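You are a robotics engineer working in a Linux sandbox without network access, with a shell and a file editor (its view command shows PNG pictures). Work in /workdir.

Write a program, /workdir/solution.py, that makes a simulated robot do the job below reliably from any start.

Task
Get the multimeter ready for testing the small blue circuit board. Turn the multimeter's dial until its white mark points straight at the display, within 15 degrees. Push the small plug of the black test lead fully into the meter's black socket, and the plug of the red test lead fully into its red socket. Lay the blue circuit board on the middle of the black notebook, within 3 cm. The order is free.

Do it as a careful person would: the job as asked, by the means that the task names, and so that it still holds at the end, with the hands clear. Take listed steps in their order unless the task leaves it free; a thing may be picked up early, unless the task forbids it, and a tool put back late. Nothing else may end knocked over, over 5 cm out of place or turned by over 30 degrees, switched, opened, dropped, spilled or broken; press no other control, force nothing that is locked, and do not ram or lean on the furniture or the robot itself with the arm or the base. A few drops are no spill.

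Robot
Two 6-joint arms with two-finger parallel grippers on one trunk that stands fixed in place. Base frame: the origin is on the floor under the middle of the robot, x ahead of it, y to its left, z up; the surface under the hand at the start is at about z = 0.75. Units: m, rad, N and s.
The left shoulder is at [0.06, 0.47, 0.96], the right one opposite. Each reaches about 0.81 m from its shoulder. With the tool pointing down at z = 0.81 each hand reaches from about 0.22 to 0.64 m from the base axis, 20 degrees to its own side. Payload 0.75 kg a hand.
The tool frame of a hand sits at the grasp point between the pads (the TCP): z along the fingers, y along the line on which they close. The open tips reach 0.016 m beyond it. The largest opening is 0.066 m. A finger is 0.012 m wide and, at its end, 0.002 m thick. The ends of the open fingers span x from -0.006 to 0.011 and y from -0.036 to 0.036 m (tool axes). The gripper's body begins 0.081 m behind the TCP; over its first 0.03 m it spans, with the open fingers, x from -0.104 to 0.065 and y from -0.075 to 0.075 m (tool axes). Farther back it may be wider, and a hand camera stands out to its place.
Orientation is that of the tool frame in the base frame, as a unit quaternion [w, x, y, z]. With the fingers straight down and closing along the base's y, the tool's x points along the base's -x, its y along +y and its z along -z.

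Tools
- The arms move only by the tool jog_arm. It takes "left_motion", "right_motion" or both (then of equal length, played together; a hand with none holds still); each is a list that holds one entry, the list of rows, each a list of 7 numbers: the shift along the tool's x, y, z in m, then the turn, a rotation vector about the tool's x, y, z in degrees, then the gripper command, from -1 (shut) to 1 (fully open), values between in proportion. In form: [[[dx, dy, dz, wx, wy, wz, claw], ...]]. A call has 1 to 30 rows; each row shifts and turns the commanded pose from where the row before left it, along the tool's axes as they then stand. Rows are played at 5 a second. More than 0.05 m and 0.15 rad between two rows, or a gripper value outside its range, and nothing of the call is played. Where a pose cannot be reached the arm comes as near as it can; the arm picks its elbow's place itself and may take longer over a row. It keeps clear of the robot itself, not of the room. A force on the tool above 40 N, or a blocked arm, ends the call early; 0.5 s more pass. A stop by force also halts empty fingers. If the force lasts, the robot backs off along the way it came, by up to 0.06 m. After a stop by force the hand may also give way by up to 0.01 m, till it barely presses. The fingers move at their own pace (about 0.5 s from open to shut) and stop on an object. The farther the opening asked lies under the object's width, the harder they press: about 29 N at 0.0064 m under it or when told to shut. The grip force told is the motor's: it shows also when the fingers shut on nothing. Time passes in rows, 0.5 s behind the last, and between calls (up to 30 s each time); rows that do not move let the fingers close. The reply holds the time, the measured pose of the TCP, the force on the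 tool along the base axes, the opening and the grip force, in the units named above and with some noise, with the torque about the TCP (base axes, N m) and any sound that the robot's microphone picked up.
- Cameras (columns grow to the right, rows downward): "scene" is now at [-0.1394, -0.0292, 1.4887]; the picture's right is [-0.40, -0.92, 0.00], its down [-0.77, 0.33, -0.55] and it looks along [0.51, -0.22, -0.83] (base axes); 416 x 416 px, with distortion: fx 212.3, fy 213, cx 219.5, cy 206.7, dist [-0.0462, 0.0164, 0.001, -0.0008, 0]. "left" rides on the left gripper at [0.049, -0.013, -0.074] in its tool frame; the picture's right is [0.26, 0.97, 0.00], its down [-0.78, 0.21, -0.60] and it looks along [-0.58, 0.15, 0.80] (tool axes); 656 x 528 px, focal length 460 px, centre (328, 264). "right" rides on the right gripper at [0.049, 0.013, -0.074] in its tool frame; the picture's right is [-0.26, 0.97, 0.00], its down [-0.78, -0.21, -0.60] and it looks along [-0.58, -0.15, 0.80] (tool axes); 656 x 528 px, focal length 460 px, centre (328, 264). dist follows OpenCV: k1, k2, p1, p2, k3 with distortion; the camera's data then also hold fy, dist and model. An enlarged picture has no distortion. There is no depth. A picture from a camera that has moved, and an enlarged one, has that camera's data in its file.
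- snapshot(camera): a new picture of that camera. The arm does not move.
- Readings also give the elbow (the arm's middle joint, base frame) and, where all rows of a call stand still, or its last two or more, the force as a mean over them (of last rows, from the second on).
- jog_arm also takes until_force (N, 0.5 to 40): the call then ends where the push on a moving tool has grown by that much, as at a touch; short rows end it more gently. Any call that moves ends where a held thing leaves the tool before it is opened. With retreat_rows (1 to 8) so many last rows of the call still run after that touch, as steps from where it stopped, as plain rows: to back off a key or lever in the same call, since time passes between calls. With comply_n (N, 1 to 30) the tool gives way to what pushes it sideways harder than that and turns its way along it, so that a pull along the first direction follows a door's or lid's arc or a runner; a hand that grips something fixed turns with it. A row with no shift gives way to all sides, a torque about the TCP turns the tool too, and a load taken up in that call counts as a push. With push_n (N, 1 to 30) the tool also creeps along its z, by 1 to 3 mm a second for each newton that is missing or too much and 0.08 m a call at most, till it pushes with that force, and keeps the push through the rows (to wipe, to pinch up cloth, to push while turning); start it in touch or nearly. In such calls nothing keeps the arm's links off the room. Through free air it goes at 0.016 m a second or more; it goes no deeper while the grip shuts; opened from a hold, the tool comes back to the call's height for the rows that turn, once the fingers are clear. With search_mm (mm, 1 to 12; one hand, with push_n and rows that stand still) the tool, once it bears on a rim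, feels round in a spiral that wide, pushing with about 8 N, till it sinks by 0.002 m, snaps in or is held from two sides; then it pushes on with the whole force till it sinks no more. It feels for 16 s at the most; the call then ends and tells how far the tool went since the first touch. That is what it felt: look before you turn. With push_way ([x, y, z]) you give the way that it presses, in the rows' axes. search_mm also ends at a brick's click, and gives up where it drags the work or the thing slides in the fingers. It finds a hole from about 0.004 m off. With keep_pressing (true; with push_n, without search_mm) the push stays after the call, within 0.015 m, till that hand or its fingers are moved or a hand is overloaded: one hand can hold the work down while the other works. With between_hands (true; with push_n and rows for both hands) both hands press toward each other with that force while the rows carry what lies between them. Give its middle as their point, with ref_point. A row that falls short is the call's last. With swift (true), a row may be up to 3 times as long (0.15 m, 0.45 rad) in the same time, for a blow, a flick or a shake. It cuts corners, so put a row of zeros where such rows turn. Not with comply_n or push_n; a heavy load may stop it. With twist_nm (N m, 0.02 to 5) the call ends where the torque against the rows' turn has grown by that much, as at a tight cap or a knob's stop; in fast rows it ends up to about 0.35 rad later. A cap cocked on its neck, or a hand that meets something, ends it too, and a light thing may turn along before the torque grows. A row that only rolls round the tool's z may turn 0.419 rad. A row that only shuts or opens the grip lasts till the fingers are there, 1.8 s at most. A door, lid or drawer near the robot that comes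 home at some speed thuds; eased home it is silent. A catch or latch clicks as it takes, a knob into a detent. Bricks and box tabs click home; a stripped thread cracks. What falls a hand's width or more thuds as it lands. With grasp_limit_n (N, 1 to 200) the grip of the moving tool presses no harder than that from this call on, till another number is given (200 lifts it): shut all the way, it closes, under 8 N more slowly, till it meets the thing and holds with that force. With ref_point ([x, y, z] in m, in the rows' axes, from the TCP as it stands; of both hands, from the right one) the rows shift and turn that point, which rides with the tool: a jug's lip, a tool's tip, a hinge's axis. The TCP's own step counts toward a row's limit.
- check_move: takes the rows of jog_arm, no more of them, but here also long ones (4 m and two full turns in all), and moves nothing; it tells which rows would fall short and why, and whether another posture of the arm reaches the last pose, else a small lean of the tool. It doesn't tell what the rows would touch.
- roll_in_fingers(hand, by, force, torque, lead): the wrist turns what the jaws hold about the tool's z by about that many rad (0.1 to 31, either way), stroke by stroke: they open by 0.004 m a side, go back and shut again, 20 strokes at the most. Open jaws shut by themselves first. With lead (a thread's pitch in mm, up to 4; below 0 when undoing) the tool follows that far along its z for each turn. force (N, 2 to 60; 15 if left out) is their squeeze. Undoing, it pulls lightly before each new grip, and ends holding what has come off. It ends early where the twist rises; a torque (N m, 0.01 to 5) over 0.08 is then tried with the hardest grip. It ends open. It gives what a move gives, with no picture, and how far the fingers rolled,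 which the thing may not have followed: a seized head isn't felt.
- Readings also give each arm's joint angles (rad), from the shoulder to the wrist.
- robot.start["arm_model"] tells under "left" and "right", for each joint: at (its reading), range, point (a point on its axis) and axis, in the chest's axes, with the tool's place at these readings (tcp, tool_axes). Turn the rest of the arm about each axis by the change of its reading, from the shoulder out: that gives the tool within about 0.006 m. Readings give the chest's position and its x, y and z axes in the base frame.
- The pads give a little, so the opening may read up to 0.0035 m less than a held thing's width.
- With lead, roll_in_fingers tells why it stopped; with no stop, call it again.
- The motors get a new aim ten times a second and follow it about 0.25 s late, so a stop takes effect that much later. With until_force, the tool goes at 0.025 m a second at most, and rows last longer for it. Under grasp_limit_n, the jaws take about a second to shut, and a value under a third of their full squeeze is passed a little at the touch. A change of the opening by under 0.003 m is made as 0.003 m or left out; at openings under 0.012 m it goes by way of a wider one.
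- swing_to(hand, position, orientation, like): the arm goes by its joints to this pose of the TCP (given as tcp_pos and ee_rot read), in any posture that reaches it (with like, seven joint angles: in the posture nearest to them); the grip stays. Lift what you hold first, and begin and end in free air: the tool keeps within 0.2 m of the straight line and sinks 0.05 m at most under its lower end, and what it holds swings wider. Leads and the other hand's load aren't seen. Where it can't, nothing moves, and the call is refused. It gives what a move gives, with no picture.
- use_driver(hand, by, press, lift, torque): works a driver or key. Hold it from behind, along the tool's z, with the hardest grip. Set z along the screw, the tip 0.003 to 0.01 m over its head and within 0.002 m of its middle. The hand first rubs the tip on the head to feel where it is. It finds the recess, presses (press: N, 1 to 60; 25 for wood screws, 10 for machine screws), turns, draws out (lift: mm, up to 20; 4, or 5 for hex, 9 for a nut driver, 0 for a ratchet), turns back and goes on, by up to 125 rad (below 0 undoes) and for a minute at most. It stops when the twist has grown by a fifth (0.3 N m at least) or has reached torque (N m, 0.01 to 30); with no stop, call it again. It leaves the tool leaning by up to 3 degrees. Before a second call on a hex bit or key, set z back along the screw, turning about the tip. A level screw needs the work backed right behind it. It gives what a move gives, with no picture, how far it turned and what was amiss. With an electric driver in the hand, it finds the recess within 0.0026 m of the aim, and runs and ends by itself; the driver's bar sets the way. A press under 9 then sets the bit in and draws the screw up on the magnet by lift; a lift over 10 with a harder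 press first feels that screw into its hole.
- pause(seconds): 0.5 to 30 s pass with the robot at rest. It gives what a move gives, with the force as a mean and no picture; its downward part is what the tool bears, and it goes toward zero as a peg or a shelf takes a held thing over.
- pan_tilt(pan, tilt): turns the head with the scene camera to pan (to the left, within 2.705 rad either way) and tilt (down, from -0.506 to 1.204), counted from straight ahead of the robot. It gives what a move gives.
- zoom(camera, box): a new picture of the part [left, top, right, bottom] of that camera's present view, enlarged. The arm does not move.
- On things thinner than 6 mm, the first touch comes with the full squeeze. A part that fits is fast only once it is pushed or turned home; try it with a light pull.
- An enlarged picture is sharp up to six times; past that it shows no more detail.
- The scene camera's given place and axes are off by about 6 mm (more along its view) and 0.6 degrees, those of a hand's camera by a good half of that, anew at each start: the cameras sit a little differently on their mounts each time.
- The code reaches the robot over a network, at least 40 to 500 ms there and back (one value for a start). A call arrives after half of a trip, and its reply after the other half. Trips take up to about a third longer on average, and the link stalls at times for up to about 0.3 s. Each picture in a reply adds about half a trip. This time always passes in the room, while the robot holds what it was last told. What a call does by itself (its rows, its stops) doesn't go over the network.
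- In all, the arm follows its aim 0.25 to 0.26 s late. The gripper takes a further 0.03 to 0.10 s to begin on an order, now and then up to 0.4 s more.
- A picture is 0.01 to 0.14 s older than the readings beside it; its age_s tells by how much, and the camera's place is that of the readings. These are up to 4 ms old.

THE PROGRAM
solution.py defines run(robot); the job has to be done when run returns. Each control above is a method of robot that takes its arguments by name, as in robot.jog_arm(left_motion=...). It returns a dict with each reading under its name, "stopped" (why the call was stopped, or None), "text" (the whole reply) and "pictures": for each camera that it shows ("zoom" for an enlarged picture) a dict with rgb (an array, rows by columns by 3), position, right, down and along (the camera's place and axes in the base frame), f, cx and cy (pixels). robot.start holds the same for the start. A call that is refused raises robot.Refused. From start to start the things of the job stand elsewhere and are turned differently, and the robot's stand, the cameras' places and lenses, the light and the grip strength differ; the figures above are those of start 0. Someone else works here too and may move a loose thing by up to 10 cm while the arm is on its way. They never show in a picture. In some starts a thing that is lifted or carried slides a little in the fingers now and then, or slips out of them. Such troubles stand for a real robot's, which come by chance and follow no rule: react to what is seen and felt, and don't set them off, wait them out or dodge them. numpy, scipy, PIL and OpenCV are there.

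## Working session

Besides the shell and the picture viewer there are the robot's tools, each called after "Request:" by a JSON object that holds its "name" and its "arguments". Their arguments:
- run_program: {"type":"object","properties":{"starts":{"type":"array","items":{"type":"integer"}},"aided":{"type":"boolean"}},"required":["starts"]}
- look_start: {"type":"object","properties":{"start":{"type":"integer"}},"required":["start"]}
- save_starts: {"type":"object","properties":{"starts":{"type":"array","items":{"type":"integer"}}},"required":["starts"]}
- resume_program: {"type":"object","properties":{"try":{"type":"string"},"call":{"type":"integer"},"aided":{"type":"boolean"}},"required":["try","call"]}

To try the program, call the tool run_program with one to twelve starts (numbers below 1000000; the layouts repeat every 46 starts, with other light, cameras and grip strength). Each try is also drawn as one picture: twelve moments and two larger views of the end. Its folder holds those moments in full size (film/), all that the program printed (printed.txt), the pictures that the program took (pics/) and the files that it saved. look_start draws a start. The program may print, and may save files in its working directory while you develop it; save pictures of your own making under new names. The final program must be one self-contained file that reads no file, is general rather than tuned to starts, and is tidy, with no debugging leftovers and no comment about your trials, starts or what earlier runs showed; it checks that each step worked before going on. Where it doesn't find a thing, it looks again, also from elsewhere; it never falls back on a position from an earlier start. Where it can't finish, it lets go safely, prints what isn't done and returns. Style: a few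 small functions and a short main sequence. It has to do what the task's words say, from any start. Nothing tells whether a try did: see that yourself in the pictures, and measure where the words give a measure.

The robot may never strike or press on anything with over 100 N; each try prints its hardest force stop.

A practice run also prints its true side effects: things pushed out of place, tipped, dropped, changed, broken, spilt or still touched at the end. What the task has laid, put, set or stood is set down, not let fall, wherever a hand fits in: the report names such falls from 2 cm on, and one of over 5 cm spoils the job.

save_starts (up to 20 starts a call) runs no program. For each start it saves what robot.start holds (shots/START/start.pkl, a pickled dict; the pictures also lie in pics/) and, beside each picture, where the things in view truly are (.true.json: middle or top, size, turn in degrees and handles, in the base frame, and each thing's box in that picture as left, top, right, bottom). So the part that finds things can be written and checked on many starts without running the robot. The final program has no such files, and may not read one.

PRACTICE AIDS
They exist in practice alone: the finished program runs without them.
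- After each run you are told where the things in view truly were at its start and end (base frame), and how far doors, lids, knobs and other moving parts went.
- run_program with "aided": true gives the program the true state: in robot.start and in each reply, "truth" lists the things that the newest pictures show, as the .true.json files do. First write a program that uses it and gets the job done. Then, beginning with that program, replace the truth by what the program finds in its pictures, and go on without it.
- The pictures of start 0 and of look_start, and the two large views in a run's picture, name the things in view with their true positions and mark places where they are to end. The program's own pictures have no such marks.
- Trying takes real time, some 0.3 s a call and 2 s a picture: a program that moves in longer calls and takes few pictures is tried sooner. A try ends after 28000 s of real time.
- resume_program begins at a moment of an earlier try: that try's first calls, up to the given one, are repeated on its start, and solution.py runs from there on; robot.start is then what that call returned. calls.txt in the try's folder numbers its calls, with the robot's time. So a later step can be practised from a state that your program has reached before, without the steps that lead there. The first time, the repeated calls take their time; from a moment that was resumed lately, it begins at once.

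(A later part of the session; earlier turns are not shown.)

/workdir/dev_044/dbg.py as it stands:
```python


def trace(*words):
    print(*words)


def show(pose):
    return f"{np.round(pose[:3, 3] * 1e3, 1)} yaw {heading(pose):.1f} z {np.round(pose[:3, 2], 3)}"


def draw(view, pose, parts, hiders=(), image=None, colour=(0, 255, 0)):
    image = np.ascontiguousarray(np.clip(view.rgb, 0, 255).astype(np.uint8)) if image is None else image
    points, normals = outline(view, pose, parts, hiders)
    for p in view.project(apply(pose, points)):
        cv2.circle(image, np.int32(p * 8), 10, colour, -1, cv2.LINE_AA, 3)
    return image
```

View /workdir/pics/m.png

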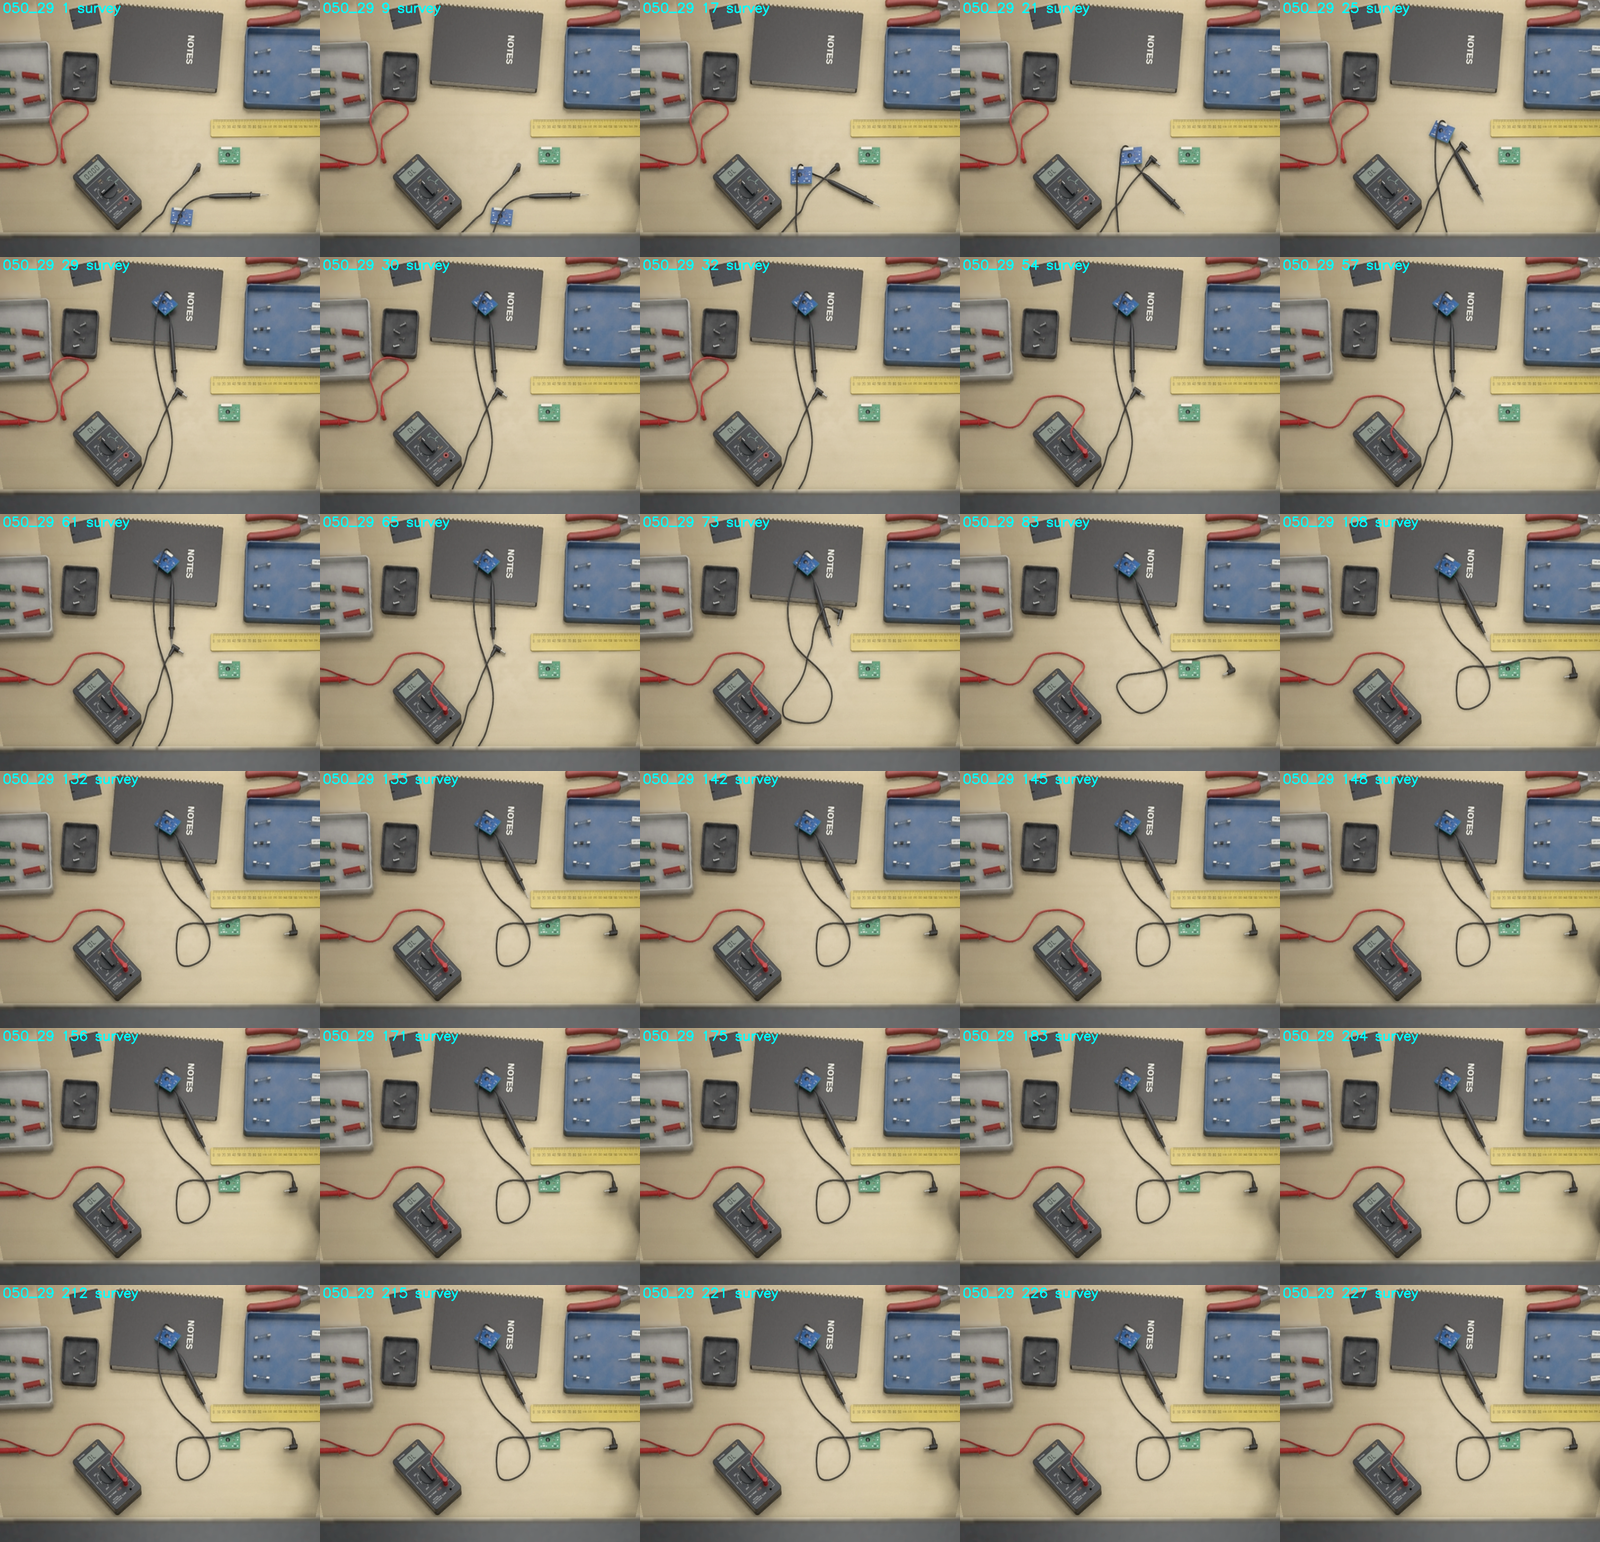

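```bash
cd /workdir && wc -l dev/*.py main.py xlib.py solution.py && cat dev/geo.py dev/dbg.py dev/meter.py dev/shape.py
```

```text
   318 dev/arm.py
    93 dev/arm0.py
   163 dev/arm1.py
   199 dev/arm2.py
    34 dev/base.py
   186 dev/bench.py
   126 dev/board.py
    16 dev/dbg.py
    44 dev/dial.py
    22 dev/e10.py
    15 dev/e11.py
    43 dev/e12.py
    16 dev/e13.py
     6 dev/e14.py
     9 dev/e15.py
    15 dev/e16.py
    17 dev/e17.py
    25 dev/e18.py
    30 dev/e19.py
    28 dev/e2.py
    16 dev/e20.py
    25 dev/e21.py
    24 dev/e3.py
    32 dev/e4.py
    83 dev/e5.py
    31 dev/e6.py
    25 dev/e7.py
    15 dev/e8.py
    23 dev/e9.py
   130 dev/geo.py
    84 dev/held.py
    23 dev/kin.py
   295 dev/lead.py
    40 dev/main.py
   146 dev/meter.py
    20 dev/off.py
    59 dev/plug.py
    46 dev/plug0.py
    97 dev/shape.py
    34 dev/xlib.py
  1575 solution.py
  4228 totalwc: main.py: No such file or directory
wc: xlib.py: No such file or directory
```

```bash
cd /workdir && cat dev/plug.py dev/held.py dev/arm.py
```

```text
def block(length, width, height):
    return grid((-length / 2, length / 2, 2), (-width / 2, width / 2, 2), (0, height, 2)) * MM


CAP = [ring(4.04, 14.95), ring(4.5, 14.38)]
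PLUG = [np.vstack([ring(4.04, 0), ring(4.5, 0.57), *CAP]),
        np.vstack([ring(3.89, 2, 0, 10.5), ring(3.53, 11.95, 0, 10.5), ring(2.36, 17.8, 0, 10.5)])]
BOARD = [block(42, 32, 2)]
NOTEBOOK = [block(155, 210, 13)]
COVER = DESK + 13 * MM


def shade_of(rgb, colour):
    """1 where a picture has the colour, 0 where it has not."""
    red, green, blue = np.moveaxis(cv2.GaussianBlur(rgb, (0, 0), 0.6) + 12, -1, 0)
    redness = np.clip(((red - green) / (red + green) - 0.13) / 0.2, 0, 1)
    blueness = np.clip(((blue - red) / (blue + red) - 0.05) / 0.15, 0, 1) * np.clip((blue - green) / 15, 0, 1)
    greenness = np.clip(((green - red) / (green + red) - 0.17) / 0.15, 0, 1)
    brightness = red / np.percentile(red, 85)
    return {"red": redness, "blue": blueness,
            "black": np.clip((0.62 - brightness) / 0.3, 0, 1) * (1 - redness) * (1 - greenness),
            "dark": np.clip((0.85 - brightness) / 0.3, 0, 1) * (1 - redness) * (1 - blueness)}[colour]


def spot_body(view, colour, guess, parts, turns, reach, pitch, hiders=()):
    """Score and pose of the best likeness of a body's silhouette within reach of a guess."""
    plane = frame(guess[:3, 3])
    shadows = [[view.on_plane(view.project(apply(guess @ turned, part)), plane)[:, :2] for part in parts]
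               for turned in turns]
    side = int(max(abs(shadow).max() for shadow in sum(shadows, [])) / pitch) + 6
    image, seen = view.plan(plane, (reach + side * pitch,) * 2, pitch, hiders)
    shade = np.where(seen, shade_of(image, colour), 0.4).astype(np.float32)
    found = []
    for turned, shadow in zip(turns, shadows):
        mask = np.zeros((2 * side + 1,) * 2, np.uint8)
        for points in shadow:
            cv2.fillConvexPoly(mask, cv2.convexHull(np.int32((points * [1, -1] / pitch + side) * 16)), 1, shift=4)
        rim = cv2.dilate(mask, cv2.getStructuringElement(cv2.MORPH_ELLIPSE, (11, 11))) - mask
        scores = cv2.matchTemplate(shade, np.float32(mask / mask.sum() - rim / rim.sum()), cv2.TM_CCORR)
        _, score, _, pixel = cv2.minMaxLoc(scores)
        found.append((score, frame(plan_point(scores, pixel, pitch)) @ guess @ turned))
    return max(found, key=lambda entry: entry[0])


def yawed(step, last=360):
    return [turn("z", yaw) for yaw in range(0, last, step)]


def plug_likenesses(view, colour, hiders=()):
    """What looks like a plug in a wide view of the desk, as scores and poses."""
    plane = frame([0.34, 0, DESK + 8 * MM])
    image, seen = view.plan(plane, (0.2, 0.4), MM, hiders)
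    shade = shade_of(image, colour) * seen
    blobs = cv2.GaussianBlur(shade, (0, 0), 3.5) - cv2.GaussianBlur(shade, (0, 0), 14)
    rows, columns = np.nonzero((blobs == cv2.dilate(blobs, np.ones((15, 15)))) & (blobs > 0.25))
    places = apply(plane, plan_point(image, np.column_stack([columns, rows]), MM)) - 8 * MM * UP
    return [spot_body(view, colour, frame(place), PLUG, yawed(20), 12 * MM, 0.7 * MM, hiders) for place in places]


def edge_field(view, point):
    """Strength and doubled direction of a picture's edges, faint ones too, and the pixels a mm at a point."""
    scale = MM * view.f / norm(point - view.pose[:3, 3])
    smooth = cv2.GaussianBlur(np.sqrt(view.rgb + 4), (0, 0), max(0.1 * scale, 0.8))
    down, right = np.gradient(smooth * scale, axis=(0, 1))
    field = np.sum((right + 1j * down) ** 2, -1)
    field /= cv2.GaussianBlur(abs(field), (0, 0), 0.3 * scale) + 1.0
    return np.float32(np.dstack([field.real, field.imag])), scale


PIN = np.vstack([ring(1.87, 0), ring(1.87, -10.3)])
NECK = np.array([0, 0, 11 * MM])
CORE = np.vstack([grid((-2, 2, 3), (0, 0, 1), (2, 11, 4)), grid((6, 15, 4), (-1.5, 1.5, 2), (10.5, 10.5, 1))]) * MM


def plug_edges(view, plug, parts, hiders=()):
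    """Points and doubled normals of the plug's outline, and of its cap's rims as far as they face the camera."""
    camera = apply(inverse(plug), view.pose[:3, 3])
    count = int(np.clip(90 * camera[2] / norm(camera), 4, 40))
    layers = [outline(view, plug, *layer) for layer in [(parts, hiders), (CAP[:1], (), count), (CAP, (), count)]]
    points, normals = (np.vstack(each) for each in zip(*layers))
    return points, np.column_stack([normals[:, 0] ** 2 - normals[:, 1] ** 2, 2 * normals[:, 0] * normals[:, 1]])


def fit_plug(view, guess, parts, hiders, spread):
    """The mean edge strength and the pose, within about `spread` of a guess, at which the plug's
    outlines lie best along edges, whatever is behind it."""
    neck, random = guess @ frame(NECK), np.random.default_rng(0)
    field, scale = edge_field(view, neck[:3, 3])
    mean, cover, plug = np.zeros(6), np.diag(np.square(spread)), guess
    for blur in np.geomspace(0.18, 0.05, 13):
        points, doubled = plug_edges(view, plug, parts, hiders)
        if len(points) < 30:
            return 0.0, guess
        steps = random.multivariate_normal(mean, cover, 2500)
        moved = (points - NECK) @ Rotation.from_rotvec(-steps[:, 3:]).as_matrix() + steps[:, None, :3]
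        pixels = np.float32(view.project(apply(neck, moved)))
        found = cv2.remap(cv2.GaussianBlur(field, (0, 0), blur * scale), pixels, None, cv2.INTER_LINEAR)
        scores = np.mean(np.sum(found * doubled, -1), 1)
        best = steps[np.argsort(0.004 * norm(steps / spread) ** 2 - scores)[:30]]
        mean, cover = best.mean(0), 2.8 * np.cov(best.T)
        plug = nudged(neck, mean) @ frame(-NECK)
    return scores.max(), plug


def stances(place):
    """The poses in which a plug may rest on a level place, in three groups: upright, leaning and lying."""
    def resting(yaw, pitch, roll):
        pose = turn("z", yaw) @ turn("y", pitch) @ turn("x", roll)
        return frame(place - apply(pose, NECK) * [1, 1, 0] - apply(pose, PLUG[0])[:, 2].min() * UP) @ pose

    return [[resting(yaw, *lean) for yaw, lean in product(range(0, 360, 10), leans)]
            for leans in ([(0, 0)], [(26, 0), (0, -35), (0, 35)], [(0, -70), (0, 70)])]


def search_plug(view, colour, guesses, reach, hiders):
    """The best score and pose of a plug that differs from one of the guesses by a shift within reach."""
    field, scale = edge_field(view, guesses[0][:3, 3])
    shade = np.float32(shade_of(view.rgb, colour))
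    near = cv2.dilate(shade, np.ones((int(2 * scale) | 1,) * 2))
    hidden = covered(view, hiders, np.dstack(np.indices(near.shape)[::-1]), scale / 2)
    field = cv2.GaussianBlur(field * (near * ~hidden)[..., None], (0, 0), 0.4 * scale)
    shade[hidden] = 0.9

    def sample(image, pose, points, shifts=np.zeros((1, 2))):
        pixels = np.float32(view.project(apply(pose, points)) + shifts[:, None])
        return cv2.remap(image, pixels, None, cv2.INTER_LINEAR)

    shifts, found = grid(*[(-reach, reach, int(reach / (0.3 * MM)))] * 2) * scale / MM, []
    for guess in guesses:
        points, doubled = plug_edges(view, guess, PLUG)
        if len(points) < 30:
            continue
        scores = np.mean(np.sum(sample(field, guess, points[::2], shifts) * doubled[::2], -1), 1)
        scores *= 1 + sample(shade, guess, CORE, shifts).mean(1)
        neck = apply(guess, NECK)
        way = view.on_plane(view.project(neck) + shifts[np.argmax(scores)], frame(neck))
        found.append((scores.max(), frame(way) @ guess))
    found = sorted(found, key=lambda entry: -entry[0])[:4]
    fits = [fit_plug(view, pose, PLUG + [PIN] * int(lies(pose)), hiders, [MM, MM, MM, 0.12, 0.12, 0.08]) for _, pose in found]
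    fits = [(score * (1 + 3 * sample(shade, pose, CORE).mean()) / 4, pose) for score, pose in fits]
    return max(fits, key=lambda fit: fit[0], default=(0.0, guesses[0]))


JOINTS = [0, 1, 3, 4, 5, 6]
OPENING = 66 * MM
REACH = 0.59
TIP = np.array([2.8, 0.0, 16.0]) * MM
WRIST = np.array([0.0, 0.0, -0.2])
WIGGLE = np.array([0, 0, 0, 0, 0, 0.025])
SAG = np.array([0, -11, 2, 0, -4, -5]) * 0.001
FRICTION = np.array([2, 19.5, 4.5, 0, 0, 0]) * 0.001
STIFFNESS = np.array([43, 265, 227, 10, 37, 10.4])
HAND = np.vstack([grid((-0.104, 0.065, 9), (-0.075, 0.075, 8), (-0.081, -0.16, 3)),
                  grid((0.03, 0.07, 3), (-0.03, 0.03, 3), (-0.058, 0, 1))])


def gap(points, blocks):
    """How near points come to any of the blocks (pose, half sizes); below zero inside one."""
    beyond = np.array([abs(apply(inverse(block), points)) - half for block, half in blocks])
    return np.min(norm(np.maximum(beyond, 0)) + np.minimum(beyond.max(-1), 0))


class Arm:
    """One arm. `aim` holds its commanded joint angles, `q` the measured ones; with `offsets`
    added these give `pose`, where the tool truly is."""

    def __init__(self, robot, name):
        self.robot, self.name = robot, name
        model = robot.start["arm_model"][name]
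        chest = frame(robot.start["chest position"], np.transpose(robot.start["chest axes"]))
        self.zero = np.array(model["at"])[JOINTS]
        self.limits = np.array(model["range"])[JOINTS]
        self.points = apply(chest, np.array(model["point"])[JOINTS])
        axes = np.array(model["axis"])[JOINTS] @ chest[:3, :3].T
        self.axes = axes / norm(axes)[:, None]
        self.tool = chest @ frame(model["tcp"], Rotation.from_matrix(np.transpose(model["tool_axes"])).as_matrix())
        self.shoulder, self.sense = self.points[1], np.sign(self.axes[0, 2])
        self.offsets, self.mount, self.calibrated = np.zeros(6), np.zeros(3), False
        self.sag = SAG.copy()
        self.claw, self.gripped_at, self.snapped = 1.0, None, False
        self.read(robot.start)
        self.aim = self.q
        self.lens = View(robot.start["pictures"][name])
        self.lens.pose = inverse(self.forward(self.q)[0]) @ self.lens.pose

    def read(self, reply):
        w, x, y, z = reply[self.name + "_ee_rot"]
        self.q = np.array(reply[self.name + "_joint angles"])[JOINTS]
        self.refine(frame(reply[self.name + "_tcp_pos"], Rotation.from_quat([x, y, z, w]).as_matrix()))
        self.width = reply[self.name + "_width"]
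        for sound in re.findall(r"\b(snap|pop)\b", reply.get("text", "")):
            self.snapped = sound == "snap"
        self.reply = reply
        trace("HEARD", [l for l in reply.get("text", "").split("\n") if "heard" in l]) if "heard" in reply.get("text", "") else 0
        self.force = np.array(reply[self.name + "_ft_force"])  # dbg

    def refine(self, told):
        """Brings the measured joint angles into line with a reading of the tool's pose."""
        pose, jacobian = self.forward(self.q)
        weights = np.array([4, 4, 4, 0.7, 0.7, 0.7]) * 3
        system = np.vstack([jacobian * weights[:, None], np.eye(6)])
        self.q = self.q + np.linalg.lstsq(system, np.r_[step_to(pose, told) * weights, np.zeros(6)], rcond=None)[0]

    def forward(self, q):
        """The tool's pose at these joint angles, and the Jacobian in the tool's axes."""
        pose, axes, points = np.eye(4), [], []
        for axis, point, angle in zip(self.axes, self.points, q - self.zero):
            axes.append(pose[:3, :3] @ axis)
            points.append(apply(pose, point))
            rotation = cv2.Rodrigues(axis * angle)[0]
            pose = pose @ frame(point - rotation @ point, rotation)
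        pose = pose @ self.tool
        shifts = np.cross(axes, pose[:3, 3] - points)
        return pose, np.hstack([shifts @ pose[:3, :3], np.array(axes) @ pose[:3, :3]]).T

    def pose_at(self, q):
        return self.forward(q + self.offsets)[0]

    @property
    def pose(self):
        return self.pose_at(self.q)

    @property
    def fingers(self):
        return [apply(self.pose, part) for part in finger_parts(self.width)]

    def bearing(self, point):
        out = point - self.shoulder
        return np.degrees(np.arctan2(out[1], out[0]))

    def slack(self, pose):
        """How much farther out the wrist could be."""
        return REACH - norm(apply(pose, WRIST) - self.shoulder)

    def strain(self, pose):
        """A cost for working with a stretched arm."""
        return max(1 - self.slack(pose) / 0.08, 0) ** 2

    def joints_for(self, goal, near=None):
        """Elbow-up joint readings for a pose, or None where it is out of reach."""
        if self.slack(goal) < -6 * MM:
            return None
        bearing = self.bearing(apply(goal, WRIST))
        q = np.radians([bearing * self.sense, 30, 70, 0, 75, wrap(bearing + 180 - heading(goal)) * self.sense])
        q = q if near is None else near + self.offsets
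        for _ in range(30):
            pose, jacobian = self.forward(q)
            miss = step_to(pose, goal)
            if norm(miss) < 1e-5:
                q = q - self.offsets
                inside = (q > self.limits[:, 0] + 0.03) & (q < self.limits[:, 1] - 0.03)
                return q if inside.all() and q[4] > 0.25 else None
            q = q + np.clip(np.linalg.solve(jacobian, miss), -0.3, 0.3)
        return None

    def reaches(self, pose, blocks, room=0.012):
        return self.slack(pose) > 0 and self.clearance(pose, blocks) > room and self.joints_for(pose) is not None

    def clearance(self, pose, blocks):
        """How near the hand's body and the forearm come to a block."""
        spread = grid((-0.04, 0.04, 2), (-0.04, 0.04, 2), (-0.04, 0, 1))
        forearm = np.linspace(apply(pose, WRIST), self.shoulder + 0.15 * UP, 12)[:, None] + spread
        return gap(np.vstack([apply(pose, HAND), *forearm]), blocks)

    def play(self, aims):
        """Sends joint angles as rows of steps, and tells whether all were played."""
        rows = []
        for aim in aims:
            step = step_to(self.forward(self.aim)[0], self.forward(aim)[0])
            for part in np.linspace(self.aim, aim, int(max(norm(step[:3]) / 0.04, norm(step[3:]) / 0.135)) + 2)[1:]:
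                step = step_to(self.forward(self.aim)[0], self.forward(part)[0])
                rows.append([*step[:3].tolist(), *np.degrees(step[3:]).tolist(), float(self.claw)])
                self.aim = part
        for first in range(0, len(rows), 30):
            self.read(self.robot.jog_arm(**{self.name + "_motion": [rows[first:first + 30]]}))
            note("jog", arm=self.name, aim=self.aim, q=self.q, force=self.force, torque=self.reply[self.name + "_ft_torque"], sag=self.sag.copy(), J=self.forward(self.q), line=len(LOG))
            if self.reply["stopped"]:
                trace("STOP", self.name, self.force, round(self.slack(self.pose), 3), self.reply["stopped"])
                self.aim = self.q
                return False
        return True

    def move(self, aims):
        """A stop is trouble, except near the end with a stretched arm, whose friction reads as a force."""
        if not self.play(aims):
            short = norm(self.pose[:3, 3] - self.pose_at(aims[-1])[:3, 3])
            if "force" not in self.reply["stopped"] or self.slack(self.pose) > 0.07 or short > 0.03:
                raise Trouble(f"the {self.name} arm was stopped: {self.reply['stopped']}")

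    def solve(self, goal, near=None):
        q = self.joints_for(goal, near)
        if q is None:
            raise Trouble(f"a place is out of the {self.name} arm's reach")
        return q

    def between(self, start, end):
        """Joint angles from one set to another, with the tool on a straight line where it can be."""
        places = np.linspace(self.pose_at(start)[:3, 3], self.pose_at(end)[:3, 3], 11)
        path = np.linspace(start, end, 11)
        straight = [self.joints_for(frame(place, self.pose_at(q)[:3, :3]), q) for q, place in zip(path, places)]
        return list(path if any(q is None for q in straight) else straight)[1:]

    def lifted(self, q, height):
        """Joint angles with the tool raised to a height: straight up, or else by the shoulder alone."""
        pose = self.pose_at(q)
        rise = max(height - pose[2, 3], 0)
        straight = self.joints_for(raised(pose, rise), q)
        return q - np.eye(6)[1] * rise / norm((pose[:3, 3] - self.shoulder)[:2]) if straight is None else straight

    def follow(self, path, pace=1.0):
        """Runs along a path through free air and comes to rest."""
        path = np.vstack([self.aim, path + self.sag])
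        poses = [self.forward(q)[0] for q in path]
        steps = np.array([step_to(a, b) for a, b in zip(poses, poses[1:])])
        lengths = np.max([norm(steps[:, :3]) / 0.035, norm(steps[:, 3:]) / 0.13,
                          abs(np.diff(path, axis=0)[:, :3]).max(1) / 0.07], 0)
        stations = np.r_[0, np.cumsum(lengths)] / pace
        rows = np.linspace(0, stations[-1], int(stations[-1]) + 2)[1:]
        self.move([*np.column_stack([np.interp(rows, stations, angles) for angles in path.T]), *[path[-1]] * 3])
        if np.any(abs(self.aim - self.q - SAG) > FRICTION + 0.03):
            with suppress(self.robot.Refused):
                self.swing(path[-1] - self.sag + SAG)
        self.sag[3:] = (self.aim - self.q)[3:]

    def swing(self, aim):
        """Commands joint angles outright, for where the sum of the steps has strayed from `aim`."""
        pose, lead = self.forward(aim)[0], self.aim - self.q
        orientation = np.roll(Rotation.from_matrix(pose[:3, :3]).as_quat(), 1)
        self.read(self.robot.swing_to(hand=self.name, position=pose[:3, 3].tolist(), orientation=orientation.tolist(),
                                      like=np.insert(aim, 2, 0).tolist()))
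        self.aim, self.sag = self.q if self.reply["stopped"] else aim, SAG.copy()
        trace("SWING", self.name, np.round(lead * 1e3), np.round((self.aim - self.q) * 1e3), self.reply["stopped"])

    def travel(self, goal, blocks, pace=1.0):
        """Goes to a pose by the lowest way that keeps the hand and what it holds off the blocks."""
        end, below = self.solve(goal), np.vstack([finger_edges(self.width), TIP + [0, 0, 0.01]])
        for height in DESK + np.array([0.06, 0.09, 0.13, 0.2]):
            up, over = self.lifted(self.q, height), self.lifted(end, height)
            across = self.between(up, over)
            poses = [self.pose_at(q) for q in across[:-1]]
            if min(min(self.clearance(pose, blocks), gap(apply(pose, below), blocks)) for pose in poses) > 12 * MM:
                break
        trace("  travel", self.name, round(height, 2), show(goal))
        self.follow(self.between(self.q, up) + across + self.between(over, end), pace)

    def rise(self, height):
        self.follow(self.between(self.q, self.lifted(self.q, self.pose[2, 3] + height + 8 * MM)), 0.4)

    def turn_joints(self, change):
        """A short exact move, in which each sticky joint's command leads it by its friction. The last
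        rows roll the tool to and fro, as the motors take no notice of a very small step."""
        before, jacobian = self.q, self.forward(self.q)[1]
        lead = self.aim - self.q
        edge = self.sag + FRICTION * np.sign(change)
        start = self.q + np.where((abs(lead - edge) > FRICTION / 3) & (change != 0), edge, lead)
        aims = np.linspace(start, start + change, int(norm(jacobian[:3] @ change) / 0.008) + 2)
        self.move([*aims, aims[-1] + WIGGLE, aims[-1]])
        moved = (self.q - before) * np.sign(change) > 0.002
        self.sag += 0.5 * moved * np.clip(self.aim - self.q - edge, -0.005, 0.005)
        self.sag[3:] = (self.aim - self.q)[3:]

    def glide(self, goal):
        self.turn_joints(self.solve(goal, self.q) - self.q)
        trace("   glide", np.round((apply(self.pose, TIP) - apply(goal, TIP)) * 1e3, 1), np.round((self.aim - self.q) * 1e3, 1))

    def nudge(self, point, target):
        """Brings a point of the tool to a target near by, with the shoulder and the smooth wrist joints."""
        miss = target - apply(self.pose, point)
        joints = [1, 3, 4] if abs(miss[2]) > 0.7 * MM else [3, 4]
        rates = np.array([apply(self.pose_at(self.q + 0.001 * np.eye(6)[k]), point) - apply(self.pose, point) for k in joints])
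        self.turn_joints(np.linalg.lstsq(rates.T / 0.001, miss, rcond=None)[0] @ np.eye(6)[joints])
        trace("   nudge", np.round(miss * 1e3, 1), np.round((apply(self.pose, point) - target) * 1e3, 1), np.round((self.aim - self.q) * 1e3, 1))

    def settle(self, goal, tolerance=MM, point=TIP):
        if norm(step_to(self.pose, goal) / [0.008, 0.008, 0.008, 0.04, 0.04, 0.04]) > 1:
            self.glide(goal)
        for _ in range(4):
            if norm((apply(self.pose, point) - apply(goal, point)) * [1, 1, 0.5]) < tolerance:
                break
            self.nudge(point, apply(goal, point))

    def press(self, point, force, aims):
        """Plays joint angles with so much added that a point of the tool pushes with a force."""
        pose, jacobian = self.forward(self.q)
        force = force @ pose[:3, :3]
        return self.play(aims + np.r_[force, np.cross(point, force)] @ jacobian / STIFFNESS)

    def grip(self, width):
        self.claw = np.clip(2 * width / OPENING - 1, -1, 1)
        self.gripped_at, self.snapped = self.pose, False
        self.play([self.aim] * 3)

    def expect(self, least, most, thing):
        """Makes sure that the shut fingers hold something of a thing's width."""
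        if not least < self.width < most:
            self.play([self.aim] * 5)
        if not least < self.width < most:
            raise Trouble(f"{thing} is not in the fingers")

    def release(self, width):
        """Opens to a width, draws the fingers up and clear, and opens them fully."""
        self.grip(width)
        with suppress(Trouble):
            self.glide(backed(self.pose, 0.014))
        self.rise(0.016)
        self.grip(OPENING)

    def look(self, point=None, zoom=1.0):
        """A picture from the hand's camera, whole or enlarged round a point."""
        if point is None:
            picture = spy(self.robot.snapshot(camera=self.name))["pictures"][self.name]
        else:
            half = self.lens.size / zoom / 2
            middle = self.lens.project(apply(inverse(self.pose), point) - self.mount)
            middle = np.clip(middle, half, self.lens.size - half)
            corners = np.int32([*(middle - half), *(middle + half)]).tolist()
            picture = spy(self.robot.zoom(camera=self.name, box=corners))["pictures"]["zoom"]
        view = View(picture)
        self.refine(view.pose @ inverse(self.lens.pose))
        view.pose = self.pose @ frame(self.mount) @ self.lens.pose
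        return view

    def viewpoints(self, target, blocks, distance, slant=28):
        """Reachable poses that show a target between the open fingertips, the steepest first."""
        ray = turn("y", -slant)[:3, 2] - [0, 9 * self.lens.pose[1, 3], 0]
        found = []
        for lean, spin in product((-20, -5, 10, 25), (0, 55, -55, 110, -110)):
            axes = frame(target) @ downward(self.bearing(target), lean) @ turn("z", spin)
            for stretch in (1, 1.3, 1.6):
                pose = axes @ frame(-self.lens.pose[:3, 3] - ray * distance * stretch)
                if gap(apply(pose, np.vstack(finger_parts(OPENING))), blocks) > 0.03 and self.reaches(pose, blocks, 0.03):
                    found.append((axes[2, :3] @ ray + 0.001 * abs(spin) + self.strain(pose) / 5 + (stretch - 1) / 5, pose))
                    break
        return [pose for flatness, pose in sorted(found, key=lambda entry: entry[0]) if flatness < -0.4]

    def fit_mount(self, views):
        """Finds the camera's shift on its mount from the open fingertips in several pictures."""
        bright = np.log(np.max([view.rgb.mean(-1) for view in views], 0) + 25)
        tips = [np.vstack([part[:4], (part[:4] + part[4:]) / 2]) for part in finger_parts(OPENING)]
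        roots = [np.vstack([0.55 * part[:4] + 0.45 * part[4:], part[4:]]) for part in finger_parts(OPENING)]
        fits = [fit_outline(self.lens, -bright, frame(start), tips, [0.01] * 3 + [0.001] * 3,
                            np.array([6, 4, 2, 1, 1]) * MM, roots)
                for start in np.array([[0, 0, 0], [0, -4, 0], [0, 4, 0], [-4, 0, 0], [4, 0, 0]]) * MM]
        self.mount = -max(fits, key=lambda fit: fit[1])[0][:3, 3]
        trace("mount", self.name, np.round(self.mount * 1e3, 1), np.round([f[1] for f in fits], 2))

    def fit_offsets(self, sights, meter):
        """Fits the joints' offsets so that all sights (q, meter from the camera's mount) show one
        level meter near the given one. Gives that meter."""
        def misses(x):
            pose = meter @ level([*x[6:8], 0], np.degrees(x[8]))
            steps = [step_to(pose, self.forward(q + x[:6])[0] @ frame(self.mount) @ seen) for q, seen in sights]
            prior = x / [0.03, 0.01, 0.015, 0.05, 0.05, 0.05, 0.008, 0.008, 1]
            return np.r_[np.ravel(np.divide(steps, [0.7 * MM] * 3 + [0.006] * 3)), prior]

        fit = least_squares(misses, np.r_[self.offsets, np.zeros(3)], loss="soft_l1", f_scale=2, x_scale=0.01)
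        trace("offsets", np.round(fit.x * 1e3, 1), np.round(abs(fit.fun[:-9]).reshape(-1, 6).max(1), 1))
        self.offsets = fit.x[:6]
        return meter @ level([*fit.x[6:8], 0], np.degrees(fit.x[8])), abs(fit.fun).max()
```

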